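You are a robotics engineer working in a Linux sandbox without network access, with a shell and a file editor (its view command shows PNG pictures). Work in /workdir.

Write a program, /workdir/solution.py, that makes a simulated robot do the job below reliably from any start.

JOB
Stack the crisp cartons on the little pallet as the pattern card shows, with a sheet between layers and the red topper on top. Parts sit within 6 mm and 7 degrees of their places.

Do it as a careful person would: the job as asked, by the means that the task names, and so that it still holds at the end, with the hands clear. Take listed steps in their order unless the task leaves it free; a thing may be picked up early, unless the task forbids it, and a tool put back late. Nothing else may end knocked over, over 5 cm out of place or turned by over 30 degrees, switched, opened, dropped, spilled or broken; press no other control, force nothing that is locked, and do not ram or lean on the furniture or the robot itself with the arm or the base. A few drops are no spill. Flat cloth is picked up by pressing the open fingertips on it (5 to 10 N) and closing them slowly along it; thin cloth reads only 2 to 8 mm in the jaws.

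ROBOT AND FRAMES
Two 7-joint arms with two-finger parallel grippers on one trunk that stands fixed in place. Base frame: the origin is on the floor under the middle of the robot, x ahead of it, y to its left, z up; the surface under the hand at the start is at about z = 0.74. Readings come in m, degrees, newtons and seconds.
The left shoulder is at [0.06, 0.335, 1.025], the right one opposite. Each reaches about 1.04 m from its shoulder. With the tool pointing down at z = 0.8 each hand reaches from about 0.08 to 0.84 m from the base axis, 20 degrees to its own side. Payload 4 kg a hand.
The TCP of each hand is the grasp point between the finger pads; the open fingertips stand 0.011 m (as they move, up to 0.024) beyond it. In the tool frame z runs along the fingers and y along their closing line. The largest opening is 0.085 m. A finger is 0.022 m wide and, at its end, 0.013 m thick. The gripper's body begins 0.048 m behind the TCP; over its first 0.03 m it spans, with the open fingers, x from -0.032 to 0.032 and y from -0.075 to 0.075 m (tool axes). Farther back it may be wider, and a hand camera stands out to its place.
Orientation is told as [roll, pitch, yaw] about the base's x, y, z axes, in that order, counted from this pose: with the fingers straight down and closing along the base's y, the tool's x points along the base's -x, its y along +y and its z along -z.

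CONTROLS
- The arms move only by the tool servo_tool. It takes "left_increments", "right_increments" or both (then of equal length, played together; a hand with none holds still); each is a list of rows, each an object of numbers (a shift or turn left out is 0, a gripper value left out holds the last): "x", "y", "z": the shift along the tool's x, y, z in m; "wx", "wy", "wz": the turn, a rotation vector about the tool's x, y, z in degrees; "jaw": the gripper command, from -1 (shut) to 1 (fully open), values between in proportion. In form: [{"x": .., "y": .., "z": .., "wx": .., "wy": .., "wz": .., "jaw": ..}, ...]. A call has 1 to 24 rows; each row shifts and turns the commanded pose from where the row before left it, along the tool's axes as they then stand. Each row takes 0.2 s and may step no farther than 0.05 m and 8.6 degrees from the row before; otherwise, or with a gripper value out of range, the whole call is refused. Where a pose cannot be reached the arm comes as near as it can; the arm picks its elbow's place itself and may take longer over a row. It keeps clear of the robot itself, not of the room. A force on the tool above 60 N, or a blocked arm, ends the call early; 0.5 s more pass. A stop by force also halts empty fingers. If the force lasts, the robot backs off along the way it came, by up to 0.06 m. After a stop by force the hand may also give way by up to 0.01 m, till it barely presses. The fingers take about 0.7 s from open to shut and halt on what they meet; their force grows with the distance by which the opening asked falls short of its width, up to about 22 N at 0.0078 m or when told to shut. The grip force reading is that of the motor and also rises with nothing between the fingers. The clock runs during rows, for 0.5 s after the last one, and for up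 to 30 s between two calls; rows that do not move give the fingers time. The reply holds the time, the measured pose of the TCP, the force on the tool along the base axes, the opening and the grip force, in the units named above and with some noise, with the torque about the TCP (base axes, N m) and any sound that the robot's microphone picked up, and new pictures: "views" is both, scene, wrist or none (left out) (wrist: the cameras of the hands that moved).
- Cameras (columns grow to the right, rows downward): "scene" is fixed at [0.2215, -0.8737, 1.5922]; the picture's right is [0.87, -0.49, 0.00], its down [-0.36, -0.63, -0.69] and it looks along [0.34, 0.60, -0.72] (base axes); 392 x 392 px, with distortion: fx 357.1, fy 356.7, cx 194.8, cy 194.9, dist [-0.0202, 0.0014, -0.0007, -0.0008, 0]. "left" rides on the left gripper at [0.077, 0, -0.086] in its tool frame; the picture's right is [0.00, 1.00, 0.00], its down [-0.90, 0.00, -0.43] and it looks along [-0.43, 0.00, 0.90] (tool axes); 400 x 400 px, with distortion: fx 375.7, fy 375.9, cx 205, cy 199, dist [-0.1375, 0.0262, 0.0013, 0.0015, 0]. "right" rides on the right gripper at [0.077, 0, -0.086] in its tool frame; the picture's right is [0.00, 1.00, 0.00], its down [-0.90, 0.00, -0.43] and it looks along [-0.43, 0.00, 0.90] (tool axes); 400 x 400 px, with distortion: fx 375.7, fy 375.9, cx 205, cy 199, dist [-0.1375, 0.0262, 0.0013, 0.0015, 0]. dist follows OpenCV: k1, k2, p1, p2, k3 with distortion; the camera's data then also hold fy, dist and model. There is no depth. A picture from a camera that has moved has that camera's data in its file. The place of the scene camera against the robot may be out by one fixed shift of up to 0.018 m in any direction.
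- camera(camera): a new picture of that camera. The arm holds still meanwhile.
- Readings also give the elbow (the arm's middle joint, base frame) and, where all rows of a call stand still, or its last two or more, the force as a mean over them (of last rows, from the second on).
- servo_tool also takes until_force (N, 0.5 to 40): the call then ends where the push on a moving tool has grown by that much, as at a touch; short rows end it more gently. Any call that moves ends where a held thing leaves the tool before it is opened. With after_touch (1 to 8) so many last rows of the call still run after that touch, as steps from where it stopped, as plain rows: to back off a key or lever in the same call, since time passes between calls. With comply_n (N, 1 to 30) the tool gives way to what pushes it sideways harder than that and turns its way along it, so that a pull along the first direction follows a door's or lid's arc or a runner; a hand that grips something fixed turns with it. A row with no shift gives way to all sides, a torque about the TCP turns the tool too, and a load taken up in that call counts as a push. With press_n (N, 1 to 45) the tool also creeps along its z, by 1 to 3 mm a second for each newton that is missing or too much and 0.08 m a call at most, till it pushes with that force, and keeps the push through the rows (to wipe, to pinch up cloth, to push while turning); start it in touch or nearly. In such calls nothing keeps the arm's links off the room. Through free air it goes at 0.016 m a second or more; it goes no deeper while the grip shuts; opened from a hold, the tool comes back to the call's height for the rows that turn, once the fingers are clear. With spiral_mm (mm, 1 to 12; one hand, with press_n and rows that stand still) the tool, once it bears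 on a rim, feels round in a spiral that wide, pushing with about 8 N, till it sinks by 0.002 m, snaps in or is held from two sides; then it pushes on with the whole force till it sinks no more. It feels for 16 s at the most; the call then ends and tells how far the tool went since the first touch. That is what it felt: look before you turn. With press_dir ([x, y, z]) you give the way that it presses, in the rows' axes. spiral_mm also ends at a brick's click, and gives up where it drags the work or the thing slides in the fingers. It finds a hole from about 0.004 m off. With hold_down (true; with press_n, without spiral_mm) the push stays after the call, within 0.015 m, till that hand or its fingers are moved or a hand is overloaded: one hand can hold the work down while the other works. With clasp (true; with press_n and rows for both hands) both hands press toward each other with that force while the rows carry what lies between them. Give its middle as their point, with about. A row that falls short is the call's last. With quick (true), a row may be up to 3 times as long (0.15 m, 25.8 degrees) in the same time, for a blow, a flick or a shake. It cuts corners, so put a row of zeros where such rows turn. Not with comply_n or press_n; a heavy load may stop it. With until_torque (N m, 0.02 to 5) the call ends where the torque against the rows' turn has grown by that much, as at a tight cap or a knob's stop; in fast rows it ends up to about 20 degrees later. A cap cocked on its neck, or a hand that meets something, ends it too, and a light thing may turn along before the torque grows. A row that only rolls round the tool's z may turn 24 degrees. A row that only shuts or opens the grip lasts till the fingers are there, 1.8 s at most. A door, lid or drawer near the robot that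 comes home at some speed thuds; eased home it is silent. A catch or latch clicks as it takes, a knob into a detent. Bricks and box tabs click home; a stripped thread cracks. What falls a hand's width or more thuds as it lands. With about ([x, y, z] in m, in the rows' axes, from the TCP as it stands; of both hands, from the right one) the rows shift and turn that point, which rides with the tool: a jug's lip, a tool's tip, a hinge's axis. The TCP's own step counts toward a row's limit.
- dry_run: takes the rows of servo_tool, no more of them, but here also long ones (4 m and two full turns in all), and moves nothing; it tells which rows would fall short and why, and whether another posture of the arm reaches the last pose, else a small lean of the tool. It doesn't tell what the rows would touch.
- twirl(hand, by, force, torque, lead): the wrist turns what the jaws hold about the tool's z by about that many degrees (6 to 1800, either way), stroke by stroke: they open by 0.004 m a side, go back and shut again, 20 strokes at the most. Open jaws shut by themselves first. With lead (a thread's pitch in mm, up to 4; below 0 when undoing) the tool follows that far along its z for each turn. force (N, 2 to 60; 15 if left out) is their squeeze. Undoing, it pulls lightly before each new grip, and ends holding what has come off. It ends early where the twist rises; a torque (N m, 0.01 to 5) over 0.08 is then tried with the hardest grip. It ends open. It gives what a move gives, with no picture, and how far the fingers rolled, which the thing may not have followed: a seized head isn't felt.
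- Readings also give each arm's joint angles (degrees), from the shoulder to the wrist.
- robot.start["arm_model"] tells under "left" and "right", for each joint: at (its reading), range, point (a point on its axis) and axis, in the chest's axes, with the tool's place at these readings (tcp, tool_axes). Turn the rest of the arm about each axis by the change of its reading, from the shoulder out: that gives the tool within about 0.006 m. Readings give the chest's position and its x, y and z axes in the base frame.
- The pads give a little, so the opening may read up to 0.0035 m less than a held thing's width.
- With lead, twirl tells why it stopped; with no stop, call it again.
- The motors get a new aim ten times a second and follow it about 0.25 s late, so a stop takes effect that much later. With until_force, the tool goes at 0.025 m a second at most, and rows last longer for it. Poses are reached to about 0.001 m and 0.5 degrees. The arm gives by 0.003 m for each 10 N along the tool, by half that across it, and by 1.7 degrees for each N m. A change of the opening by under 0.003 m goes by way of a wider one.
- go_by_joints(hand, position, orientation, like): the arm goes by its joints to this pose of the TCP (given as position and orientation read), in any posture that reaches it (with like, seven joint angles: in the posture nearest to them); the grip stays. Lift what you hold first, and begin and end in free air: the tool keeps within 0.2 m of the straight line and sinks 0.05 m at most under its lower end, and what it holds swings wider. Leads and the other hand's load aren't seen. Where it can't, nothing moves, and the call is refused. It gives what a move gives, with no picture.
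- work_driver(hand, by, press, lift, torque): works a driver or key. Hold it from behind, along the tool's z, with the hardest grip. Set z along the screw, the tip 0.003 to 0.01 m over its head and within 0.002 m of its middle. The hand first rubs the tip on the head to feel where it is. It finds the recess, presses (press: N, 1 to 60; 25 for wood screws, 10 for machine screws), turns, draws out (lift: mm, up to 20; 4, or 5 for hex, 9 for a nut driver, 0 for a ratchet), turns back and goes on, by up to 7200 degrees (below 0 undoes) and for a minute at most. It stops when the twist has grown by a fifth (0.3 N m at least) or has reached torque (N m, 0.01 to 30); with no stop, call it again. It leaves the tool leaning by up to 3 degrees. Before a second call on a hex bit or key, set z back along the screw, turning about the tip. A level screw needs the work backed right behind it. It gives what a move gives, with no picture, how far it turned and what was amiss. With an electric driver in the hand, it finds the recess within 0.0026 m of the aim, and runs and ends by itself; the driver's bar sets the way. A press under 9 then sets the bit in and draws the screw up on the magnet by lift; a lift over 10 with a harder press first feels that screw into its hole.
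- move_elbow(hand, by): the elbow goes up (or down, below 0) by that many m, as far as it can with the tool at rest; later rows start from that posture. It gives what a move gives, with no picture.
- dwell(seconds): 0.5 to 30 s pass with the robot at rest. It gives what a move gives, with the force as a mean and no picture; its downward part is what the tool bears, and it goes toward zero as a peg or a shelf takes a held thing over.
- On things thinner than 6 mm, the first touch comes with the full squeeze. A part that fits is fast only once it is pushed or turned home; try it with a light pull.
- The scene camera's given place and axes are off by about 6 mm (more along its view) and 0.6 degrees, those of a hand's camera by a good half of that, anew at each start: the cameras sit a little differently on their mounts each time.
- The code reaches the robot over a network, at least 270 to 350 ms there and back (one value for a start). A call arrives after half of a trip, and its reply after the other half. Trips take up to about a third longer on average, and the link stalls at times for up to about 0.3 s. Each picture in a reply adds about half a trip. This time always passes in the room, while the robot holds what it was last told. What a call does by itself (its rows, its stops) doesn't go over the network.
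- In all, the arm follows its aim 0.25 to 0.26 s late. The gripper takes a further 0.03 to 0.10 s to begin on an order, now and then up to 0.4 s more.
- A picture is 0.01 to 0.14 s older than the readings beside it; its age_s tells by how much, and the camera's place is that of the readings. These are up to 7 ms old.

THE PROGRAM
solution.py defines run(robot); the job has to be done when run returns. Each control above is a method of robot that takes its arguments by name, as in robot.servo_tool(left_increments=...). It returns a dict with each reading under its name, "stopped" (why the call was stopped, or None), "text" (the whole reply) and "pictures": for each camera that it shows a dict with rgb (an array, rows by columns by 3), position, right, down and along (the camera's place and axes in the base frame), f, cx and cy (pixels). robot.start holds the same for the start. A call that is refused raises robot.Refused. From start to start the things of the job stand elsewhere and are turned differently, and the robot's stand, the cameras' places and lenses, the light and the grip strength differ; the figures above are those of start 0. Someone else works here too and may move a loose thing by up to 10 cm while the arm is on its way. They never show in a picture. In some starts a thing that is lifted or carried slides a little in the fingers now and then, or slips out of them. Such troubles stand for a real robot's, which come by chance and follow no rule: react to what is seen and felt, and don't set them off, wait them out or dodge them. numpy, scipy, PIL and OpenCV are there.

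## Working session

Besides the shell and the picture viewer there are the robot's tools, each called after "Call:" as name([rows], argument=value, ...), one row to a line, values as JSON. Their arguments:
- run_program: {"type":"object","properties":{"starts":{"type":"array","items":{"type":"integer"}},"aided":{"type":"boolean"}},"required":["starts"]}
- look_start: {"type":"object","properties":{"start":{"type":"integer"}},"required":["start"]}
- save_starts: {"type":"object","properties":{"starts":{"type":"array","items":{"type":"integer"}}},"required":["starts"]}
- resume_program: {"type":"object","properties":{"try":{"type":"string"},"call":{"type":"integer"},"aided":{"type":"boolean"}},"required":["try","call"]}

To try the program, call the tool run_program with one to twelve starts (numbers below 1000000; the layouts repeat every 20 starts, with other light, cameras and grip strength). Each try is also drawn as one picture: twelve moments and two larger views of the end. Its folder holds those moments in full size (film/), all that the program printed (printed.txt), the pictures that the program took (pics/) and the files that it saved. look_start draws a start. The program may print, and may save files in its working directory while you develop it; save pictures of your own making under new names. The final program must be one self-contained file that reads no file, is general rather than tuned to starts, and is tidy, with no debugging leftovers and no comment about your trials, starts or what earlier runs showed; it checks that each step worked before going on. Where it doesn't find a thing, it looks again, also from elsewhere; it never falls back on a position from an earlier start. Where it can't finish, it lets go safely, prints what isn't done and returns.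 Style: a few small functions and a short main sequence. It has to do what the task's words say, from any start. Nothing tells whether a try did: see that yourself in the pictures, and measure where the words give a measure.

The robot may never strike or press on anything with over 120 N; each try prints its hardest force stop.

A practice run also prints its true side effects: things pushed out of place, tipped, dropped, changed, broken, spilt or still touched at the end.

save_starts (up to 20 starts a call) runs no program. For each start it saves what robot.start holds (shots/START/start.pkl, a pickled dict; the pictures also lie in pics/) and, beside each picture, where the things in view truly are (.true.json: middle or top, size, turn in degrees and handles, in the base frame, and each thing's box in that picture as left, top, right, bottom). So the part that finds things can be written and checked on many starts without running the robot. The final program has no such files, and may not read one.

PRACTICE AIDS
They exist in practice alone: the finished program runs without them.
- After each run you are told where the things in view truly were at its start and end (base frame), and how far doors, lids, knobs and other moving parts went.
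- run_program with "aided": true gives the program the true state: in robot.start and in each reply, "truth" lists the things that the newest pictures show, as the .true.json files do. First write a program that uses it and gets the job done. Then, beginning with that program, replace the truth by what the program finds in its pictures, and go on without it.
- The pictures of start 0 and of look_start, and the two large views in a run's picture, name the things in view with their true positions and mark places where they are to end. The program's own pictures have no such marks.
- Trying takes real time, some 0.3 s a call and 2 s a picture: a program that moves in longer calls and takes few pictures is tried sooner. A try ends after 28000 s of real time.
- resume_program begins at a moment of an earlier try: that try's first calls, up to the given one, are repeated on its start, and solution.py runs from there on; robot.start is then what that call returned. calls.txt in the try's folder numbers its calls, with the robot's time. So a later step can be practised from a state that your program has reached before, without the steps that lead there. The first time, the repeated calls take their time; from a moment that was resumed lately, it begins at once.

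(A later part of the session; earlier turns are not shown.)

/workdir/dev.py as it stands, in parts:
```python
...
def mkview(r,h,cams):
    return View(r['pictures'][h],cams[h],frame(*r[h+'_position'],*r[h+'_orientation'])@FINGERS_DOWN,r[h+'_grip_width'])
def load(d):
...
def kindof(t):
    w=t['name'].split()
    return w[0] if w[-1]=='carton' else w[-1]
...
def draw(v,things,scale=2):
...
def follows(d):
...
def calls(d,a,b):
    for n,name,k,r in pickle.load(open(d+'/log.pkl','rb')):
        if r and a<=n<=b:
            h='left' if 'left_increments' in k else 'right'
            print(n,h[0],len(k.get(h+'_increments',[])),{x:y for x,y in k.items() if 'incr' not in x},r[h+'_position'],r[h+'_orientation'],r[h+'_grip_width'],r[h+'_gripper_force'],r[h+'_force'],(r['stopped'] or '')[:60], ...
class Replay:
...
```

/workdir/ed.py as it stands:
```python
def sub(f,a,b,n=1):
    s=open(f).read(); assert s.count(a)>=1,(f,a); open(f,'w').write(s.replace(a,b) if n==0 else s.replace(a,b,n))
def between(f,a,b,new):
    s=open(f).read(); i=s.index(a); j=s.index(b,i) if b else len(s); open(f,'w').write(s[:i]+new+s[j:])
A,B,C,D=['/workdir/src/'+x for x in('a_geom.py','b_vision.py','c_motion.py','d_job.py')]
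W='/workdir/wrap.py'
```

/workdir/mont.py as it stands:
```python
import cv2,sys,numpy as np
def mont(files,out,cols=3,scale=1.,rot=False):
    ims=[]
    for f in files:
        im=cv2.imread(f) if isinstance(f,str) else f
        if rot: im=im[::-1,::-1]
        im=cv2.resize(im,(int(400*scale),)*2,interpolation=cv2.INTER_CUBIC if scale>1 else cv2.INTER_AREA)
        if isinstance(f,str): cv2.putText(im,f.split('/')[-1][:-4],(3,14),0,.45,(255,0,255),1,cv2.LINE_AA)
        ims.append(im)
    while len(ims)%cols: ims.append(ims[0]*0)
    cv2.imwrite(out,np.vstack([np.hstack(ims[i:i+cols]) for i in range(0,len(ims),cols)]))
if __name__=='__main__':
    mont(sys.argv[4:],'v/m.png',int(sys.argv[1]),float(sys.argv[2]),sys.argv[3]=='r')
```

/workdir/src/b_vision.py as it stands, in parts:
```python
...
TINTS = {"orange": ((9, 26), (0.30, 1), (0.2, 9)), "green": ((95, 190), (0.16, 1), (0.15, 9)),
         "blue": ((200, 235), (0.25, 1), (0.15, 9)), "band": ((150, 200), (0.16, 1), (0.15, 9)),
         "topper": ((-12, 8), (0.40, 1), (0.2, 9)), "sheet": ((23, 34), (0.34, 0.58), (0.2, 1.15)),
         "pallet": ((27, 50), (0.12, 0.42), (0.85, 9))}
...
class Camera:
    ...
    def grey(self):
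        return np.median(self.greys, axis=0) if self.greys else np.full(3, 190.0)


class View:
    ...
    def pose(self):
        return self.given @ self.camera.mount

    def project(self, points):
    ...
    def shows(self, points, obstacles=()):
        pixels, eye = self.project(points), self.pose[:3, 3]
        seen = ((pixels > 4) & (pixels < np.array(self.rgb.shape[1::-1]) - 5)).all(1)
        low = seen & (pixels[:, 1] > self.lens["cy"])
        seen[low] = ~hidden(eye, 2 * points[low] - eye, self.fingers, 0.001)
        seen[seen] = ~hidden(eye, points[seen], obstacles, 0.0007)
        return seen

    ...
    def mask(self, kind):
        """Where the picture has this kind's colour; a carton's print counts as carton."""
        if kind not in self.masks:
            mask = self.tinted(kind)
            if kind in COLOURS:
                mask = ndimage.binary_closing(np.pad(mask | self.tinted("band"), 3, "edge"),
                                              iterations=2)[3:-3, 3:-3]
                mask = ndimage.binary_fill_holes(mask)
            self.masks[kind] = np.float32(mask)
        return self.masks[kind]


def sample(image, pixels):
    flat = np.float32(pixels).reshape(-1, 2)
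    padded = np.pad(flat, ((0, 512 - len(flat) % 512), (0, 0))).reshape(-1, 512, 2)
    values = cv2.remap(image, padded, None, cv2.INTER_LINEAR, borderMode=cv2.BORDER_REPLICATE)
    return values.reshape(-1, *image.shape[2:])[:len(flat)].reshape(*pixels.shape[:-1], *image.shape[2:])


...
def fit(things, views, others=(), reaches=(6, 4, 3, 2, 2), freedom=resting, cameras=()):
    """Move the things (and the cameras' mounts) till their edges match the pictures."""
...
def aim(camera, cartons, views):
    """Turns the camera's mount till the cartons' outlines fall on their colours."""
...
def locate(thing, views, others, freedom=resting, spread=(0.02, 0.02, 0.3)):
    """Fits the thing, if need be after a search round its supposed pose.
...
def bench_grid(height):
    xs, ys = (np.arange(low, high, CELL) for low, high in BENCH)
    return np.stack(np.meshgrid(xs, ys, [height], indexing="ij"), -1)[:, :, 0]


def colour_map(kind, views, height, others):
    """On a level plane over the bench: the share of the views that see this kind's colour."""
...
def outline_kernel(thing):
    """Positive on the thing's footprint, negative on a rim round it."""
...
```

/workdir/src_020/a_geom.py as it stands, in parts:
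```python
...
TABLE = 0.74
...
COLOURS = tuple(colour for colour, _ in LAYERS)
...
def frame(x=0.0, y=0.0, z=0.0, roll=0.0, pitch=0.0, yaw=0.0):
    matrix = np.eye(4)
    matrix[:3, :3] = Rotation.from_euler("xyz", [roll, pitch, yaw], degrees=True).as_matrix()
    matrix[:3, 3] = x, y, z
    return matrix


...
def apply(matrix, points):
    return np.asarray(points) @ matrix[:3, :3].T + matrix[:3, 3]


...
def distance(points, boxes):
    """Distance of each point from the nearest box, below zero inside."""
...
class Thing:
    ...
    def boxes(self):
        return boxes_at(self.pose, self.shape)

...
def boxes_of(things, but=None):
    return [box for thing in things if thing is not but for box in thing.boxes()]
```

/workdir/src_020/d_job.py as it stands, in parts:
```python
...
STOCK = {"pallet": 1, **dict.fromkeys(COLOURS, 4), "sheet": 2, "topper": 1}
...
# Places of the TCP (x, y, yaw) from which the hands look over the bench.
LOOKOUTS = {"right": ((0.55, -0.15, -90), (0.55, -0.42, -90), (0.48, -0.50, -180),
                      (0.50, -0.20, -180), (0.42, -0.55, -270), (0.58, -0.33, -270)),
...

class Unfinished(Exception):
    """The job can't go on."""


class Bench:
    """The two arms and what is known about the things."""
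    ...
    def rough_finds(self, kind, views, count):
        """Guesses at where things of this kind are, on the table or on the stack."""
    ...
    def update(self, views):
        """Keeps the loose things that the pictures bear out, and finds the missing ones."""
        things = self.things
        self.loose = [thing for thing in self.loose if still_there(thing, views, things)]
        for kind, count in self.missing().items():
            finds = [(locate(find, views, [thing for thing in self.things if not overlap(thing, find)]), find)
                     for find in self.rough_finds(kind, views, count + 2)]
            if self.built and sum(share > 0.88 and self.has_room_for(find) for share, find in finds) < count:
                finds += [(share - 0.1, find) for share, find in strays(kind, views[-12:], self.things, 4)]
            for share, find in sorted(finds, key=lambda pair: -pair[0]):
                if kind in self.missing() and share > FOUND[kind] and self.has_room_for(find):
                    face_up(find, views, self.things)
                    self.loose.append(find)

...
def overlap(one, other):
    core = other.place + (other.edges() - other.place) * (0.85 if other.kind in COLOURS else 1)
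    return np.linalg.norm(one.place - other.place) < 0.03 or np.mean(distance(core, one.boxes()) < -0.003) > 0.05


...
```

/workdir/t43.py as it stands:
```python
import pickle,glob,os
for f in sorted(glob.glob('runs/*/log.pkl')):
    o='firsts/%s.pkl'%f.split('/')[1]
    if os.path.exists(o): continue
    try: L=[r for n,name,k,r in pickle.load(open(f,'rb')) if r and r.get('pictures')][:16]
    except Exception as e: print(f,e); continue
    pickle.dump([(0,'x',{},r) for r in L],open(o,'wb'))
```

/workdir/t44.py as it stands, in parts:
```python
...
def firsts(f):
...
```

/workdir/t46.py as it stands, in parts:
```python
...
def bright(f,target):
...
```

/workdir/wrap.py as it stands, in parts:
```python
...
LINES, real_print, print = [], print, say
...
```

Call:
run_program(starts=[2044,2009,2007,2031,2041,2047,2058,2092], aided=true)

```text
start 2044: the program ran to its end; ended at 158 s after 43 calls; force stops 0; side effects: none; picture: runs/026_start2044/film.png
truly, at the start (base frame, m): orange crisp carton middle [0.299, 0.028, 0.773], turned -89.0 degrees; orange crisp carton middle [0.378, -0.357, 0.773], turned -78.0 degrees; orange crisp carton middle [0.454, 0.161, 0.773], turned -73.0 degrees; orange crisp carton middle [0.564, 0.024, 0.773], turned -82.0 degrees; tier sheet middle [0.515, -0.18, 0.825], turned -90.0 degrees; green crisp carton middle [0.279, 0.202, 0.773], turned -88.0 degrees; green crisp carton middle [0.48, 0.017, 0.773], turned -92.0 degrees; green crisp carton middle [0.286, -0.504, 0.773], turned -102.0 degrees; green crisp carton middle [0.567, 0.205, 0.773], turned -74.0 degrees; tier sheet middle [0.575, -0.14, 0.825], turned -90.0 degrees; blue crisp carton middle [0.385, 0.014, 0.773], turned -85.0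 degrees; blue crisp carton middle [0.282, -0.352, 0.773], turned -72.0 degrees; blue crisp carton middle [0.366, 0.206, 0.773], turned -81.0 degrees; blue crisp carton middle [0.378, -0.485, 0.773], turned -88.0 degrees; display topper middle [0.529, -0.465, 0.775], turned -95.0 degrees; display pallet middle [0.37, -0.16, 0.756], turned -90.0 degrees
truly, at the end (base frame, m): orange crisp carton middle [0.299, 0.028, 0.773], turned -89.0 degrees; orange crisp carton middle [0.378, -0.357, 0.773], turned -78.0 degrees; orange crisp carton middle [0.454, 0.161, 0.773], turned -73.0 degrees; orange crisp carton middle [0.564, 0.024, 0.773], turned -82.0 degrees; tier sheet middle [0.515, -0.18, 0.825], turned -90.0 degrees; green crisp carton middle [0.279, 0.202, 0.773], turned -88.0 degrees; green crisp carton middle [0.48, 0.017, 0.773], turned -92.0 degrees; green crisp carton middle [0.286, -0.504, 0.773], turned -102.0 degrees; green crisp carton middle [0.567, 0.205, 0.773], turned -74.0 degrees; tier sheet middle [0.575, -0.14, 0.825], turned -90.0 degrees; blue crisp carton middle [0.385, 0.014, 0.773], turned -85.0 degrees; blue crisp carton middle [0.282, -0.352, 0.773], turned -72.0 degrees; blue crisp carton middle [0.366, 0.206, 0.773], turned -81.0 degrees; blue crisp carton middle [0.378, -0.485, 0.773], turned -88.0 degrees; display topper middle [0.529, -0.465, 0.775], turned -95.0 degrees; leaflet middle [0.76, -0.455, 0.873], turned -89.0 degrees
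[42 143s] Not done: development stop
[43 158s] end, real 268

start 2009: the program ran to its end; ended at 159 s after 42 calls; force stops 0; side effects: none; picture: runs/026_start2009/film.png
truly, at the start (base frame, m): orange crisp carton middle [0.342, 0.074, 0.773], turned -97.0 degrees; orange crisp carton middle [0.415, -0.287, 0.773], turned -90.0 degrees; orange crisp carton middle [0.494, 0.258, 0.773], turned -94.0 degrees; orange crisp carton middle [0.631, 0.091, 0.773], turned -79.0 degrees; tier sheet middle [0.565, -0.13, 0.825], turned -90.0 degrees; green crisp carton middle [0.348, 0.256, 0.773], turned -87.0 degrees; green crisp carton middle [0.5, 0.099, 0.773], turned -93.0 degrees; green crisp carton middle [0.323, -0.487, 0.773], turned -102.0 degrees; green crisp carton middle [0.604, 0.266, 0.773], turned -14.0 degrees; tier sheet middle [0.625, -0.09, 0.825], turned -90.0 degrees; blue crisp carton middle [0.423, 0.08, 0.773], turned -89.0 degrees; blue crisp carton middle [0.318, -0.289, 0.773], turned -96.0 degrees; blue crisp carton middle [0.423, 0.22, 0.773], turned -90.0 degrees; blue crisp carton middle [0.425, -0.473, 0.773], turned -85.0 degrees; display topper middle [0.583, -0.371, 0.775], turned 19.0 degrees; display pallet middle [0.42, -0.11, 0.756], turned -90.0 degrees
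truly, at the end (base frame, m): orange crisp carton middle [0.342, 0.074, 0.773], turned -97.0 degrees; orange crisp carton middle [0.415, -0.287, 0.773], turned -90.0 degrees; orange crisp carton middle [0.494, 0.258, 0.773], turned -94.0 degrees; orange crisp carton middle [0.631, 0.091, 0.773], turned -79.0 degrees; tier sheet middle [0.565, -0.13, 0.825], turned -90.0 degrees; green crisp carton middle [0.348, 0.256, 0.773], turned -87.0 degrees; green crisp carton middle [0.5, 0.099, 0.773], turned -93.0 degrees; green crisp carton middle [0.323, -0.487, 0.773], turned -102.0 degrees; green crisp carton middle [0.604, 0.266, 0.773], turned -14.0 degrees; tier sheet middle [0.625, -0.09, 0.825], turned -90.0 degrees; blue crisp carton middle [0.423, 0.08, 0.773], turned -89.0 degrees; blue crisp carton middle [0.318, -0.289, 0.773], turned -96.0 degrees; blue crisp carton middle [0.423, 0.22, 0.773], turned -90.0 degrees; blue crisp carton middle [0.425, -0.473, 0.773], turned -85.0 degrees; display topper middle [0.583, -0.371, 0.775], turned 19.0 degrees
[41 142s] Not done: development stop
[42 159s] end, real 257

start 2007: the program ran to its end; ended at 162 s after 43 calls; force stops 0; side effects: none; picture: runs/026_start2007/film.png
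truly, at the start (base frame, m): orange crisp carton middle [0.327, -0.024, 0.773], turned -95.0 degrees; orange crisp carton middle [0.416, -0.395, 0.773], turned -96.0 degrees; orange crisp carton middle [0.513, 0.126, 0.773], turned -79.0 degrees; orange crisp carton middle [0.622, -0.008, 0.773], turned -85.0 degrees; tier sheet middle [0.565, -0.23, 0.825], turned -90.0 degrees; green crisp carton middle [0.327, 0.106, 0.773], turned -137.0 degrees; green crisp carton middle [0.523, -0.011, 0.773], turned 112.0 degrees; green crisp carton middle [0.349, -0.551, 0.773], turned -95.0 degrees; green crisp carton middle [0.622, 0.158, 0.773], turned -67.0 degrees; tier sheet middle [0.625, -0.19, 0.825], turned -90.0 degrees; blue crisp carton middle [0.424, -0.023, 0.773], turned -96.0 degrees; blue crisp carton middle [0.33, -0.4, 0.773], turned -80.0 degrees; blue crisp carton middle [0.427, 0.136, 0.773], turned -93.0 degrees; blue crisp carton middle [0.432, -0.522, 0.773], turned -84.0 degrees; display topper middle [0.578, -0.489, 0.775], turned -82.0 degrees; display pallet middle [0.42, -0.21, 0.756], turned -90.0 degrees
truly, at the end (base frame, m): orange crisp carton middle [0.327, -0.024, 0.773], turned -95.0 degrees; orange crisp carton middle [0.416, -0.395, 0.773], turned -96.0 degrees; orange crisp carton middle [0.513, 0.126, 0.773], turned -79.0 degrees; orange crisp carton middle [0.622, -0.008, 0.773], turned -85.0 degrees; tier sheet middle [0.565, -0.23, 0.825], turned -90.0 degrees; green crisp carton middle [0.327, 0.106, 0.773], turned -137.0 degrees; green crisp carton middle [0.523, -0.011, 0.773], turned 112.0 degrees; green crisp carton middle [0.349, -0.551, 0.773], turned -95.0 degrees; green crisp carton middle [0.622, 0.158, 0.773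], turned -67.0 degrees; tier sheet middle [0.625, -0.19, 0.825], turned -90.0 degrees; blue crisp carton middle [0.424, -0.023, 0.773], turned -96.0 degrees; blue crisp carton middle [0.33, -0.4, 0.773], turned -80.0 degrees; blue crisp carton middle [0.427, 0.136, 0.773], turned -93.0 degrees; blue crisp carton middle [0.432, -0.522, 0.773], turned -84.0 degrees; display topper middle [0.578, -0.489, 0.775], turned -82.0 degrees; blue taster pack middle [0.42, 0.83, 0.756], turned 1.0 degrees
[42 147s] Not done: development stop
[43 162s] end, real 262

start 2031: the program ran to its end; ended at 159 s after 43 calls; force stops 0; side effects: none; picture: runs/026_start2031/film.png
truly, at the start (base frame, m): orange crisp carton middle [0.386, 0.014, 0.773], turned -108.0 degrees; orange crisp carton middle [0.472, -0.353, 0.773], turned -106.0 degrees; orange crisp carton middle [0.558, 0.177, 0.773], turned -84.0 degrees; orange crisp carton middle [0.644, 0.023, 0.773], turned -101.0 degrees; tier sheet middle [0.615, -0.18, 0.825], turned -90.0 degrees; green crisp carton middle [0.384, 0.16, 0.773], turned -86.0 degrees; green crisp carton middle [0.563, 0.037, 0.773], turned -96.0 degrees; green crisp carton middle [0.4, -0.543, 0.773], turned -94.0 degrees; green crisp carton middle [0.674, 0.157, 0.773], turned -88.0 degrees; tier sheet middle [0.675, -0.14, 0.825], turned -90.0 degrees; blue crisp carton middle [0.476, 0.018, 0.773], turned -98.0 degrees; blue crisp carton middle [0.379, -0.334, 0.773], turned -93.0 degrees; blue crisp carton middle [0.477, 0.189, 0.773], turned -79.0 degrees; blue crisp carton middle [0.477, -0.536, 0.773], turned -91.0 degrees; display topper middle [0.627, -0.396, 0.775], turned -85.0 degrees; display pallet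 middle [0.47, -0.16, 0.756], turned -90.0 degrees
truly, at the end (base frame, m): orange crisp carton middle [0.386, 0.014, 0.773], turned -108.0 degrees; orange crisp carton middle [0.472, -0.353, 0.773], turned -106.0 degrees; orange crisp carton middle [0.558, 0.177, 0.773], turned -84.0 degrees; orange crisp carton middle [0.644, 0.023, 0.773], turned -101.0 degrees; tier sheet middle [0.615, -0.18, 0.825], turned -90.0 degrees; green crisp carton middle [0.384, 0.16, 0.773], turned -86.0 degrees; green crisp carton middle [0.563, 0.037, 0.773], turned -96.0 degrees; green crisp carton middle [0.4, -0.543, 0.773], turned -94.0 degrees; green crisp carton middle [0.674, 0.157, 0.773], turned -88.0 degrees; tier sheet middle [0.675, -0.14, 0.825], turned -90.0 degrees; blue crisp carton middle [0.476, 0.018, 0.773], turned -98.0 degrees; blue crisp carton middle [0.379, -0.334, 0.773], turned -93.0 degrees; blue crisp carton middle [0.477, 0.189, 0.773], turned -79.0 degrees; blue crisp carton middle [0.477, -0.536, 0.773], turned -91.0 degrees; display topper middle [0.627, -0.396, 0.775], turned -85.0 degrees; blue taster pack middle [0.47, 0.88, 0.756], turned 1.0 degrees
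[42 144s] Not done: development stop
[43 159s] end, real 245

start 2041: the program ran to its end; ended at 250 s after 69 calls; force stops 0; side effects: none; picture: runs/026_start2041/film.png
truly, at the start (base frame, m): orange crisp carton middle [0.287, 0.019, 0.773], turned -98.0 degrees; orange crisp carton middle [0.362, -0.362, 0.773], turned -89.0 degrees; orange crisp carton middle [0.443, 0.213, 0.773], turned -86.0 degrees; orange crisp carton middle [0.534, 0.036, 0.773], turned -87.0 degrees; tier sheet middle [0.515, -0.18, 0.825], turned -90.0 degrees; green crisp carton middle [0.275, 0.214, 0.773], turned -103.0 degrees; green crisp carton middle [0.45, 0.085, 0.773], turned -88.0 degrees; green crisp carton middle [0.291, -0.534, 0.773], turned -77.0 degrees; green crisp carton middle [0.526, 0.203, 0.773], turned -99.0 degrees; tier sheet middle [0.575, -0.14, 0.825], turned -90.0 degrees; blue crisp carton middle [0.364, 0.045, 0.773], turned -89.0 degrees; blue crisp carton middle [0.284, -0.358, 0.773], turned -101.0 degrees; blue crisp carton middle [0.366, 0.182, 0.773], turned -84.0 degrees; blue crisp carton middle [0.384, -0.534, 0.773], turned -95.0 degrees; display topper middle [0.548, -0.434, 0.775], turned -99.0 degrees; display pallet middle [0.37, -0.16, 0.756], turned -90.0 degrees
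truly, at the end (base frame, m): orange crisp carton middle [0.287, 0.019, 0.773], turned -98.0 degrees; orange crisp carton middle [0.362, -0.362, 0.773], turned -89.0 degrees; orange crisp carton middle [0.443, 0.213, 0.773], turned -86.0 degrees; orange crisp carton middle [0.534, 0.036, 0.773], turned -87.0 degrees; tier sheet middle [0.515, -0.18, 0.825], turned -90.0 degrees; green crisp carton middle [0.275, 0.214, 0.773], turned -103.0 degrees; green crisp carton middle [0.45, 0.085, 0.773], turned -88.0 degrees; green crisp carton middle [0.291, -0.534, 0.773], turned -77.0 degrees; green crisp carton middle [0.526, 0.203, 0.773], turned -99.0 degrees; tier sheet middle [0.575, -0.14, 0.825], turned -90.0 degrees; blue crisp carton middle [0.364, 0.045, 0.773], turned -89.0 degrees; blue crisp carton middle [0.284, -0.358, 0.773], turned -101.0 degrees; blue crisp carton middle [0.366, 0.182, 0.773], turned -84.0 degrees; blue crisp carton middle [0.384, -0.534, 0.773], turned -95.0 degrees; display topper middle [0.548, -0.434, 0.775], turned -99.0 degrees; leaflet middle [0.763, -0.448, 0.873], turned -91.0 degrees
[68 231s] Not done: development stop
[69 250s] end, real 364

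start 2047: the program ran to its end; ended at 160 s after 43 calls; force stops 0; side effects: none; picture: runs/026_start2047/film.png
truly, at the start (base frame, m): orange crisp carton middle [0.327, -0.024, 0.773], turned -95.0 degrees; orange crisp carton middle [0.416, -0.395, 0.773], turned -96.0 degrees; orange crisp carton middle [0.513, 0.126, 0.773], turned -79.0 degrees; orange crisp carton middle [0.622, -0.008, 0.773], turned -85.0 degrees; tier sheet middle [0.565, -0.23, 0.825], turned -90.0 degrees; green crisp carton middle [0.327, 0.106, 0.773], turned -137.0 degrees; green crisp carton middle [0.523, -0.011, 0.773], turned 112.0 degrees; green crisp carton middle [0.349, -0.551, 0.773], turned -95.0 degrees; green crisp carton middle [0.622, 0.158, 0.773], turned -67.0 degrees; tier sheet middle [0.625, -0.19, 0.825], turned -90.0 degrees; blue crisp carton middle [0.424, -0.023, 0.773], turned -96.0 degrees; blue crisp carton middle [0.33, -0.4, 0.773], turned -80.0 degrees; blue crisp carton middle [0.427, 0.136, 0.773], turned -93.0 degrees; blue crisp carton middle [0.432, -0.522, 0.773], turned -84.0 degrees; display topper middle [0.578, -0.489, 0.775], turned -82.0 degrees; display pallet middle [0.42, -0.21, 0.756], turned -90.0 degrees
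truly, at the end (base frame, m): orange crisp carton middle [0.327, -0.024, 0.773], turned -95.0 degrees; orange crisp carton middle [0.416, -0.395, 0.773], turned -96.0 degrees; orange crisp carton middle [0.513, 0.126, 0.773], turned -79.0 degrees; orange crisp carton middle [0.622, -0.008, 0.773], turned -85.0 degrees; tier sheet middle [0.565, -0.23, 0.825], turned -90.0 degrees; green crisp carton middle [0.327, 0.106, 0.773], turned -137.0 degrees; green crisp carton middle [0.523, -0.011, 0.773], turned 112.0 degrees; green crisp carton middle [0.349, -0.551, 0.773], turned -95.0 degrees; green crisp carton middle [0.622, 0.158, 0.773], turned -67.0 degrees; tier sheet middle [0.625, -0.19, 0.825], turned -90.0 degrees; blue crisp carton middle [0.424, -0.023, 0.773], turned -96.0 degrees; blue crisp carton middle [0.33, -0.4, 0.773], turned -80.0 degrees; blue crisp carton middle [0.427, 0.136, 0.773], turned -93.0 degrees; blue crisp carton middle [0.432, -0.522, 0.773], turned -84.0 degrees; display topper middle [0.578, -0.489, 0.775], turned -82.0 degrees
[42 144s] Not done: development stop
[43 160s] end, real 266

start 2058: the program ran to its end; ended at 156 s after 43 calls; force stops 0; side effects: none; picture: runs/026_start2058/film.png
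truly, at the start (base frame, m): orange crisp carton middle [0.397, 0.039, 0.773], turned -92.0 degrees; orange crisp carton middle [0.485, -0.346, 0.773], turned -94.0 degrees; orange crisp carton middle [0.556, 0.196, 0.773], turned -93.0 degrees; orange crisp carton middle [0.667, 0.032, 0.773], turned -88.0 degrees; tier sheet middle [0.615, -0.18, 0.825], turned -90.0 degrees; green crisp carton middle [0.375, 0.213, 0.773], turned -96.0 degrees; green crisp carton middle [0.57, 0.017, 0.773], turned -109.0 degrees; green crisp carton middle [0.403, -0.539, 0.773], turned -95.0 degrees; green crisp carton middle [0.629, 0.155, 0.773], turned -94.0 degrees; tier sheet middle [0.675, -0.14, 0.825], turned -90.0 degrees; blue crisp carton middle [0.475, 0.018, 0.773], turned -96.0 degrees; blue crisp carton middle [0.396, -0.326, 0.773], turned -70.0 degrees; blue crisp carton middle [0.459, 0.196, 0.773], turned -102.0 degrees; blue crisp carton middle [0.486, -0.477, 0.773], turned -90.0 degrees; display topper middle [0.62, -0.407, 0.775], turned -87.0 degrees; display pallet middle [0.47, -0.16, 0.756], turned -90.0 degrees
truly, at the end (base frame, m): orange crisp carton middle [0.397, 0.039, 0.773], turned -92.0 degrees; orange crisp carton middle [0.485, -0.346, 0.773], turned -94.0 degrees; orange crisp carton middle [0.556, 0.196, 0.773], turned -93.0 degrees; orange crisp carton middle [0.667, 0.032, 0.773], turned -88.0 degrees; tier sheet middle [0.615, -0.18, 0.825], turned -90.0 degrees; green crisp carton middle [0.375, 0.213, 0.773], turned -96.0 degrees; green crisp carton middle [0.57, 0.017, 0.773], turned -109.0 degrees; green crisp carton middle [0.403, -0.539, 0.773], turned -95.0 degrees; green crisp carton middle [0.629, 0.155, 0.773],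 turned -94.0 degrees; tier sheet middle [0.675, -0.14, 0.825], turned -90.0 degrees; blue crisp carton middle [0.475, 0.018, 0.773], turned -96.0 degrees; blue crisp carton middle [0.396, -0.326, 0.773], turned -70.0 degrees; blue crisp carton middle [0.459, 0.196, 0.773], turned -102.0 degrees; blue crisp carton middle [0.486, -0.477, 0.773], turned -90.0 degrees; display topper middle [0.62, -0.407, 0.775], turned -87.0 degrees
[42 142s] Not done: development stop
[43 156s] end, real 247

start 2092: the program ran to its end; ended at 160 s after 43 calls; force stops 0; side effects: none; picture: runs/026_start2092/film.png
truly, at the start (base frame, m): orange crisp carton middle [0.282, 0.028, 0.773], turned -72.0 degrees; orange crisp carton middle [0.378, -0.361, 0.773], turned -83.0 degrees; orange crisp carton middle [0.44, 0.19, 0.773], turned -91.0 degrees; orange crisp carton middle [0.577, 0.043, 0.773], turned 20.0 degrees; tier sheet middle [0.515, -0.18, 0.825], turned -90.0 degrees; green crisp carton middle [0.27, 0.171, 0.773], turned -85.0 degrees; green crisp carton middle [0.462, 0.005, 0.773], turned -72.0 degrees; green crisp carton middle [0.29, -0.506, 0.773], turned -75.0 degrees; green crisp carton middle [0.567, 0.148, 0.773], turned 7.0 degrees; tier sheet middle [0.575, -0.14, 0.825], turned -90.0 degrees; blue crisp carton middle [0.371, 0.035, 0.773], turned -83.0 degrees; blue crisp carton middle [0.274, -0.361, 0.773], turned -100.0 degrees; blue crisp carton middle [0.36, 0.202, 0.773], turned -101.0 degrees; blue crisp carton middle [0.378, -0.495, 0.773], turned -93.0 degrees; display topper middle [0.543, -0.412, 0.775], turned -122.0 degrees; display pallet middle [0.37, -0.16, 0.756], turned -90.0 degrees
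truly, at the end (base frame, m): orange crisp carton middle [0.282, 0.028, 0.773], turned -72.0 degrees; orange crisp carton middle [0.378, -0.361, 0.773], turned -83.0 degrees; orange crisp carton middle [0.44, 0.19, 0.773], turned -91.0 degrees; orange crisp carton middle [0.577, 0.043, 0.773], turned 20.0 degrees; tier sheet middle [0.515, -0.18, 0.825], turned -90.0 degrees; green crisp carton middle [0.27, 0.171, 0.773], turned -85.0 degrees; green crisp carton middle [0.462, 0.005, 0.773], turned -72.0 degrees; green crisp carton middle [0.29, -0.506, 0.773], turned -75.0 degrees; green crisp carton middle [0.567, 0.148, 0.773], turned 7.0 degrees; tier sheet middle [0.575, -0.14, 0.825], turned -90.0 degrees; blue crisp carton middle [0.371, 0.035, 0.773], turned -83.0 degrees; blue crisp carton middle [0.274, -0.361, 0.773], turned -100.0 degrees; blue crisp carton middle [0.36, 0.202, 0.773], turned -101.0 degrees; blue crisp carton middle [0.378, -0.495, 0.773], turned -93.0 degrees; display topper middle [0.543, -0.412, 0.775], turned -122.0 degrees; leaflet middle [0.787, -0.557, 0.873], turned -90.0 degrees
[42 144s] Not done: development stop
[43 160s] end, real 269
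```

```bash
cd /workdir && export OMP_NUM_THREADS=1 && python3 t43.py; grep -h "update\|LEVEL" runs/026_start2041/full.txt | cut -c1-60;  grep -h "LEVEL" runs/026*/full.txt | cut -c1-100; cat > t47.py <<'E'
# shares of true and false finds in the first look
from t46 import *
def prepared(f):
    V,cams,things=firsts(f); b=Bench.__new__(Bench); b.built=[]; b.loose=[]; b.level=TABLE
    cameras=list(cams.values())
    for _ in range(3):
        cartons = [find for colour in COLOURS for find in b.rough_finds(colour, V, 4)]
        for camera in cameras: aim(camera, cartons, V)
    fit(cartons, V, reaches=(6, 6, 5, 5, 4, 4, 3, 2, 2), cameras=cameras)
    return V,b,things,cartons
if __name__=='__main__':
  for f in sorted(glob.glob('firsts/*.pkl')):
    if sys.argv[2:] and f.split('start')[1][:-4] not in sys.argv[2:]: continue
    V,b,things,cartons=prepared(bright(f,int(sys.argv[1])))
    true=lambda g:any(t.kind==g.kind and np.linalg.norm(g.place-t.place)<.006 for t in things)
    sh=[locate(c,V,cartons) for c in cartons]
    out=['cartons %d min %.2f'%(sum(map(true,cartons)),min(sh))]; b.loose=cartons
    for kind in ('pallet','sheet','topper'):
        G=b.rough_finds(kind,V,STOCK[kind]+2)
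        sh=[locate(g,V,[t for t in b.things if not overlap(t,g)]) for g in G]
        out.append(kind[0]+': '+' '.join(('%.2f' if true(g) else '(%.2f)')%s for g,s in zip(G,sh)))
        b.loose=b.loose+[g for g in G if true(g)][:STOCK[kind]]
    print(f[7:-4],V[0].camera.grey.round(),' | '.join(out),flush=True)
E
time python3 t47.py 0 2044 2009 2007 2031 2041 2047 2058 2092 815 808
```

```text
[30 80s] update: missing {'sheet': 1} o534,35,773/92 o443,21
[56 182s] update: missing {}  [(array([-2.2,  0.6, -3.9]), a
[68 231s] update: missing {}  [(array([-1.8,  0.7, -4.3]), a
[68 231s] LEVEL done pallet [array([0.6, 0.4, 0. , 0.1, 0. ]
[42 147s] LEVEL done pallet [array([-0.5,  0.1,  0. , -0. ,  0. ])] real 253
[41 142s] LEVEL done pallet [array([-0.5,  0.3,  0. , -0.1,  0. ])] real 245
[42 144s] LEVEL done pallet [array([ 0.7, -0.1,  0. ,  0.2,  0. ])] real 236
[68 231s] LEVEL done pallet [array([0.6, 0.4, 0. , 0.1, 0. ])] real 356
[42 143s] LEVEL done pallet [array([ 1. , -0.5,  0. ,  0.3,  0. ])] real 258
[42 144s] LEVEL done pallet [array([-1.1,  0. ,  0. , -0. ,  0. ])] real 255
[42 142s] LEVEL done pallet [array([-0. ,  0.7,  0. ,  0. ,  0. ])] real 238
[42 144s] LEVEL done pallet [array([-0.3, -0. ,  0. ,  0.1,  0. ])] real 259
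020_start808 [214. 195. 156.] cartons 11 min 0.44 | p: 1.00 (0.25) (0.36) | s: 0.83 0.92 (0.00) (0.33) | t: 0.65 0.97
020_start815 [220. 214. 189.] cartons 12 min 0.86 | p: 0.98 (0.17) (0.60) | s: 0.81 (0.00) 0.89 (0.00) | t: 0.63 0.97
026_start2007 [182. 165. 137.] cartons 12 min 0.88 | p: 1.00 (0.19) (0.22) | s: 0.96 0.90 (0.00) (0.00) (0.00) | t: 0.65 0.98
026_start2009 [197. 201. 168.] cartons 12 min 0.90 | p: 0.96 | s: 0.77 (0.71) | t: 0.96 0.65
026_start2031 [208. 195. 159.] cartons 12 min 0.93 | p: 0.99 (0.14) (0.18) | s: 0.85 0.85 (0.00) (0.00) (0.00) | t: 0.63 0.96
026_start2041 [201. 187. 155.] cartons 12 min 0.90 | p: 0.99 (0.23) (0.59) | s: 0.81 (0.00) (0.00) | t: 0.99 0.66
026_start2044 [222. 207. 178.] cartons 12 min 0.92 | p: 0.99 (0.21) (0.60) | s: 0.79 0.85 (0.00) (0.28) (0.00) | t: 0.95 0.67
026_start2047 [194. 185. 147.] cartons 12 min 0.86 | p: 0.99 (0.20) (0.56) | s: 0.89 0.84 (0.00) (0.00) (0.00) | t: 0.65 0.99
026_start2058 [173. 160. 127.] cartons 12 min 0.88 | p: 1.00 (0.69) | s: 0.92 0.83 (0.00) (0.00) (0.00) | t: 0.65 0.99
026_start2092 [185. 182. 160.] cartons 12 min 0.93 | p: 0.99 (0.20) (0.58) | s: 0.83 0.90 (0.00) (0.00) | t: 0.99 0.63
real	5m17.015s
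user	5m16.832s
sys	0m2.239s
```

```bash
cd /workdir && export OMP_NUM_THREADS=1 && cat > t48.py <<'E'
from t46 import *
ims=[]
for s in ('026_start2041','026_start2009'):
    V,cams,things=firsts('firsts/%s.pkl'%s)
    for c in cams.values(): aim(c,[t for t in things if t.kind in COLOURS],V)
    sheets=[t for t in things if t.kind=='sheet']
    order=[i for i,v in enumerate(V) if v.shows(np.array([t.place+(0,0,.05) for t in sheets])).all()]
    print(order)
    for i in order[:4]: ims.append(V[i].lens['rgb'][...,::-1].copy())
    for i in order[:4]: ims.append(np.uint8(np.dstack([V[i].mask('sheet')]*3)*255))
    for i in order:
        v=V[i]; o=[]
        for t in sheets:
            P=apply(t.pose,np.array([(x,y,0) for x in np.linspace(-.06,.06,7) for y in np.linspace(-.02,.06,5)]))
            sh=v.shows(P,boxes_of(things,but=t))
            if sh.sum()>3:
                hsv=cv2.cvtColor(np.float32(sample(v.rgb,v.project(P[sh]))[None]/v.camera.grey),cv2.COLOR_RGB2HSV)[0]
                o.append((sh.sum(),np.median(hsv,0),round(float((v.pose[:3,3]-t.place)@t.pose[:3,2]),2)))
        print(i,o)
mont(ims,'v/m.png',4,.75)
E
python3 t48.py
```

```text
[0, 3, 5, 11]
0 [(np.int64(35), array([28.78,  0.48,  0.63], dtype=float32), -0.04), (np.int64(35), array([28.22,  0.43,  0.69], dtype=float32), 0.02)]
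3 [(np.int64(35), array([28.75,  0.52,  0.49], dtype=float32), -0.06), (np.int64(35), array([31.79,  0.34,  0.72], dtype=float32), -0.0)]
5 [(np.int64(35), array([29.01,  0.52,  0.47], dtype=float32), -0.06), (np.int64(35), array([31.83,  0.32,  0.83], dtype=float32), -0.0)]
11 [(np.int64(30), array([26.36,  0.52,  0.47], dtype=float32), -0.05), (np.int64(34), array([27.37,  0.34,  0.88], dtype=float32), 0.01)]
[0, 5, 11]
0 [(np.int64(35), array([30.24,  0.38,  0.75], dtype=float32), 0.01), (np.int64(25), array([29.79,  0.44,  0.46], dtype=float32), 0.07)]
5 [(np.int64(35), array([30.92,  0.45,  0.46], dtype=float32), -0.02), (np.int64(35), array([29.26,  0.39,  0.57], dtype=float32), 0.04)]
11 [(np.int64(35), array([13.33,  0.32,  1.27], dtype=float32), -0.01), (np.int64(35), array([17.39,  0.43,  0.89], dtype=float32), 0.05)]
```

View /workdir/v/m.png

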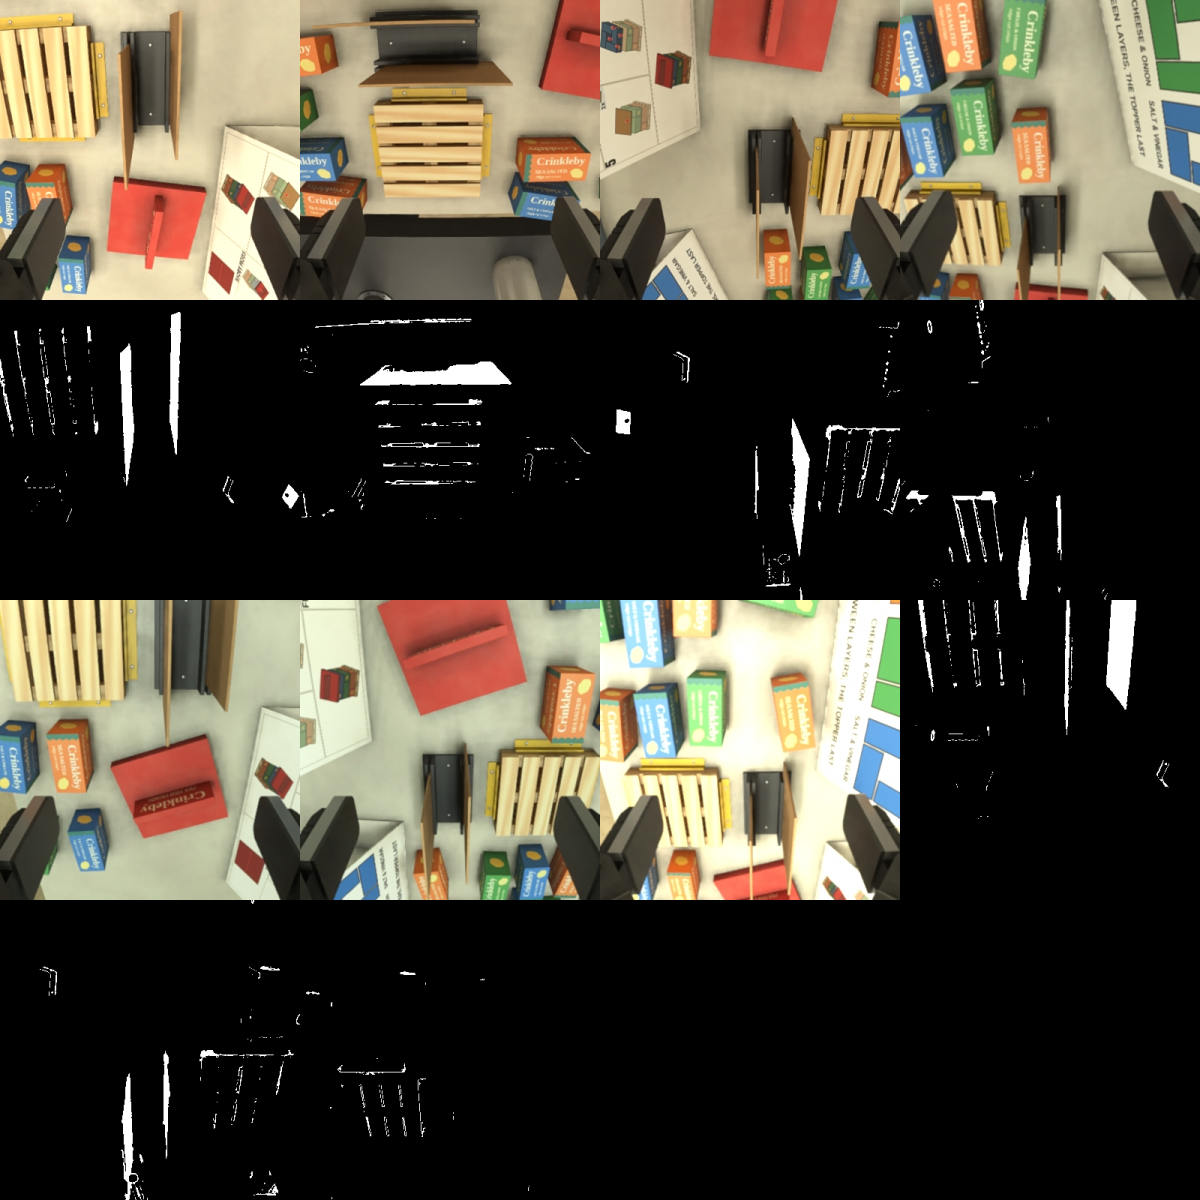

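```bash
cd /workdir && export OMP_NUM_THREADS=1 && cat > t49.py <<'E'
from t46 import *
BENCH=((0.3,0.82),(-0.5,0.3))
def scores(V,things,kind,lie,height,others):
    colours, yaws = colour_map(kind, V, height, others), np.arange(0, 180, 5)
    S=np.array([cv2.filter2D(colours, -1, outline_kernel(Thing(kind, frame(yaw=yaw) @ lie)),borderType=cv2.BORDER_CONSTANT) for yaw in yaws]).max(0)
    g=bench_grid(height); S[distance(g, boxes_of(others)) < 0.002] = 0; out=[]
    for t in things:
        if t.kind==kind:
            out.append(S[np.linalg.norm((g-t.place)[...,:2],axis=-1)<.012].max())
    for t in things:
        if t.kind==kind: S[distance(g,t.boxes())<.024]=0
    return out+[S.max()]
import dev; dev.BENCH=BENCH
base=TINTS['sheet']; R=[]
for f in sorted(glob.glob('firsts/*.pkl'))[::-1][:int(sys.argv[1])]:
    V,cams,things=firsts(f)
    for c in cams.values(): aim(c,[t for t in things if t.kind in COLOURS],V)
    row=[]
    for tint,dil in ((base,0),(base,1),(base,2),(((23,34),(0.30,0.58),(0.2,1.4)),0),(((23,34),(0.30,0.58),(0.2,1.4)),1)):
        TINTS['sheet']=tint
        for v in V:
            v.masks={}; m=v.mask('sheet')
            if dil: v.masks['sheet']=cv2.dilate(m,np.ones((2*dil+1,)*2))
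        row.append(scores(V,things,'sheet',frame(z=TABLE+.085,roll=90),TABLE+.125,[t for t in things if t.kind in COLOURS+('pallet',)]))
    R.append(row); print(f[7:-4],*np.array(row),flush=True)
R=np.array(R); print('min true',R[...,:2].min((0,2)),'p10',np.percentile(R[...,:2].min(2),10,axis=0),'max false',R[...,2].max(0),np.median(R[...,2],0))
E
time python3 t49.py 30
```

```text
026_start2092 [0.66 0.2  0.2 ] [0.66 0.3  0.27] [0.62 0.39 0.29] [0.67 0.27 0.2 ] [0.64 0.4  0.26]
026_start2058 [0.65 0.44 0.19] [0.69 0.41 0.23] [0.63 0.38 0.26] [0.67 0.42 0.21] [0.66 0.4  0.22]
026_start2047 [0.3  0.62 0.19] [0.48 0.61 0.21] [0.58 0.54 0.24] [0.43 0.61 0.21] [0.57 0.58 0.24]
026_start2044 [0.6 0.3 0.2] [0.61 0.39 0.23] [0.6  0.44 0.32] [0.63 0.4  0.22] [0.64 0.58 0.31]
026_start2041 [0.65 0.18 0.2 ] [0.67 0.32 0.23] [0.65 0.39 0.36] [0.69 0.29 0.2 ] [0.67 0.49 0.25]
026_start2031 [0.69 0.42 0.2 ] [0.7  0.38 0.23] [0.64 0.37 0.25] [0.67 0.38 0.21] [0.66 0.37 0.23]
026_start2009 [0.15 0.24 0.09] [0.25 0.21 0.13] [0.36 0.19 0.16] [0.27 0.21 0.13] [0.36 0.19 0.17]
026_start2007 [0.47 0.59 0.19] [0.65 0.55 0.24] [0.72 0.47 0.28] [0.55 0.57 0.2 ] [0.68 0.51 0.26]
020_start818 [0.62 0.41 0.23] [0.65 0.38 0.22] [0.63 0.37 0.23] [0.62 0.38 0.22] [0.61 0.37 0.25]
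020_start815 [0.67 0.16 0.2 ] [0.63 0.28 0.25] [0.57 0.37 0.36] [0.65 0.27 0.19] [0.59 0.43 0.29]
020_start809 [0.28 0.59 0.19] [0.43 0.56 0.2 ] [0.58 0.53 0.28] [0.38 0.53 0.22] [0.58 0.52 0.28]
020_start808 [0.69 0.15 0.21] [0.67 0.3  0.2 ] [0.6  0.45 0.26] [0.66 0.3  0.21] [0.62 0.46 0.22]
020_start807 [0.4  0.64 0.19] [0.53 0.57 0.19] [0.66 0.54 0.25] [0.47 0.58 0.18] [0.65 0.55 0.25]
020_start806 [0.33 0.61 0.19] [0.51 0.57 0.2 ] [0.62 0.51 0.26] [0.45 0.58 0.18] [0.6  0.53 0.24]
020_start805 [0.66 0.3  0.2 ] [0.69 0.48 0.22] [0.65 0.56 0.25] [0.67 0.39 0.2 ] [0.67 0.56 0.24]
020_start804 [0.67 0.19 0.2 ] [0.67 0.34 0.22] [0.6  0.41 0.25] [0.65 0.27 0.19] [0.64 0.38 0.24]
020_start803 [0.19 0.61 0.19] [0.36 0.57 0.18] [0.45 0.5  0.24] [0.34 0.59 0.19] [0.44 0.52 0.23]
020_start802 [0.61 0.42 0.2 ] [0.67 0.4  0.24] [0.66 0.36 0.27] [0.62 0.39 0.22] [0.66 0.38 0.23]
020_start801 [0.68 0.2  0.21] [0.65 0.39 0.21] [0.61 0.58 0.26] [0.64 0.39 0.21] [0.66 0.58 0.22]
020_start800 [0.64 0.4  0.2 ] [0.63 0.35 0.22] [0.59 0.35 0.23] [0.61 0.38 0.21] [0.58 0.34 0.22]
019_start758 [0.64 0.45 0.2 ] [0.7  0.44 0.22] [0.66 0.41 0.28] [0.68 0.44 0.21] [0.67 0.41 0.24]
019_start755 [0.65 0.21 0.19] [0.63 0.31 0.21] [0.62 0.44 0.24] [0.66 0.31 0.2 ] [0.64 0.46 0.23]
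019_start753 [0.63 0.4  0.22] [0.64 0.37 0.23] [0.59 0.35 0.25] [0.65 0.38 0.22] [0.6  0.35 0.23]
019_start750 [0.31 0.63 0.2 ] [0.52 0.58 0.23] [0.66 0.52 0.27] [0.4  0.59 0.18] [0.62 0.55 0.26]
019_start748 [0.66 0.16 0.21] [0.65 0.27 0.29] [0.6  0.35 0.37] [0.65 0.29 0.2 ] [0.63 0.41 0.35]
019_start746 [0.39 0.6  0.18] [0.58 0.57 0.2 ] [0.68 0.53 0.27] [0.59 0.57 0.2 ] [0.69 0.53 0.26]
019_start742 [0.63 0.43 0.22] [0.67 0.4  0.24] [0.65 0.39 0.26] [0.65 0.42 0.22] [0.65 0.36 0.24]
019_start741 [0.67 0.18 0.21] [0.64 0.31 0.23] [0.58 0.46 0.35] [0.66 0.32 0.2 ] [0.6  0.43 0.3 ]
018_start736 [0.63 0.42 0.21] [0.68 0.42 0.24] [0.67 0.37 0.27] [0.66 0.43 0.21] [0.66 0.39 0.25]
018_start735 [0.68 0.19 0.21] [0.65 0.32 0.21] [0.6  0.4  0.38] [0.67 0.3  0.21] [0.62 0.43 0.26]
min true [0.15 0.21 0.19 0.21 0.19] p10 [0.16 0.3  0.35 0.27 0.36] max false [0.23 0.29 0.38 0.22 0.35] [0.2  0.22 0.26 0.2  0.24]
real	6m29.312s
user	6m4.175s
sys	0m10.005s
```

```bash
cd /workdir && export OMP_NUM_THREADS=1 && python3 - <<'E'
from ed import *
sub(B,'''                mask = ndimage.binary_fill_holes(mask)
''','''                mask = ndimage.binary_fill_holes(mask)
            elif kind == "sheet":
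                mask = ndimage.maximum_filter(mask, 3)    # seen edge-on, it is only a line
''')
between(D,'LOOKOUTS = {','class Unfinished','''LOOKOUTS = {"right": ((0.50, -0.13, -20), (0.55, -0.15, -90), (0.55, -0.42, -90), (0.48, -0.50, -180),
                      (0.50, -0.20, -180), (0.42, -0.55, -270), (0.58, -0.33, -270)),
            "left": ((0.45, 0.00, 90), (0.58, 0.15, 90), (0.55, 0.26, 180),
                     (0.48, 0.05, 180), (0.41, 0.32, 270), (0.57, 0.15, 270))}


''')
sub(D,'views[-12:]','views[-13:]')
sub(B,'''    for _ in range(3):
        before, share = thing.place''','''    for _ in range(6):
        before, share = thing.place''')
E
cat > t50.py <<'E'
from dev import *
np.set_printoptions(precision=2,suppress=True,linewidth=220)
ims=[]
for d,m in (('020_start802',467),('020_start805',273)):
    for n,k,a,b in follows('runs/'+d):
        if n==m:
            t=Thing(k['kind'],k['before'])
            ims+=[draw(a,[Thing(k['kind'],k['then'])]),draw(b,[t])]
            for r in (a.reply,b.reply):
                h=list(r['pictures'])[0]
                print(r[h+'_position'],r[h+'_orientation'],r[h+'_grip_width'],r[h+'_gripper_force'],[(x['centre'],x['yaw'],x['tilt']) for x in r['truth'] if kindof(x)==k['kind'] and np.linalg.norm(np.subtract(x['centre'],r[h+'_position']))<.06])
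mont(ims,'v/m.png',2,1.1)
E
python3 t50.py
```

```text
[0.4615, 0.3375, 0.7982] [-0.1, 0.1, -102.5] 0.0488 11.7 [([0.461, 0.335, 0.773], -102.0, 0)]
[0.4129, -0.0905, 1.0888] [0.1, 0.3, 90.1] 0.0488 10.9 [([0.413, -0.089, 1.064], 90.0, 0)]
[0.5756, 0.1594, 0.7962] [0.1, 0.2, -122.2] 0.0492 7.6 [([0.575, 0.158, 0.773], -122.0, 0)]
[0.3143, -0.1337, 1.0175] [0.1, 0.4, 90.2] 0.0492 7.4 [([0.314, -0.133, 0.994], 90.0, 0)]
```

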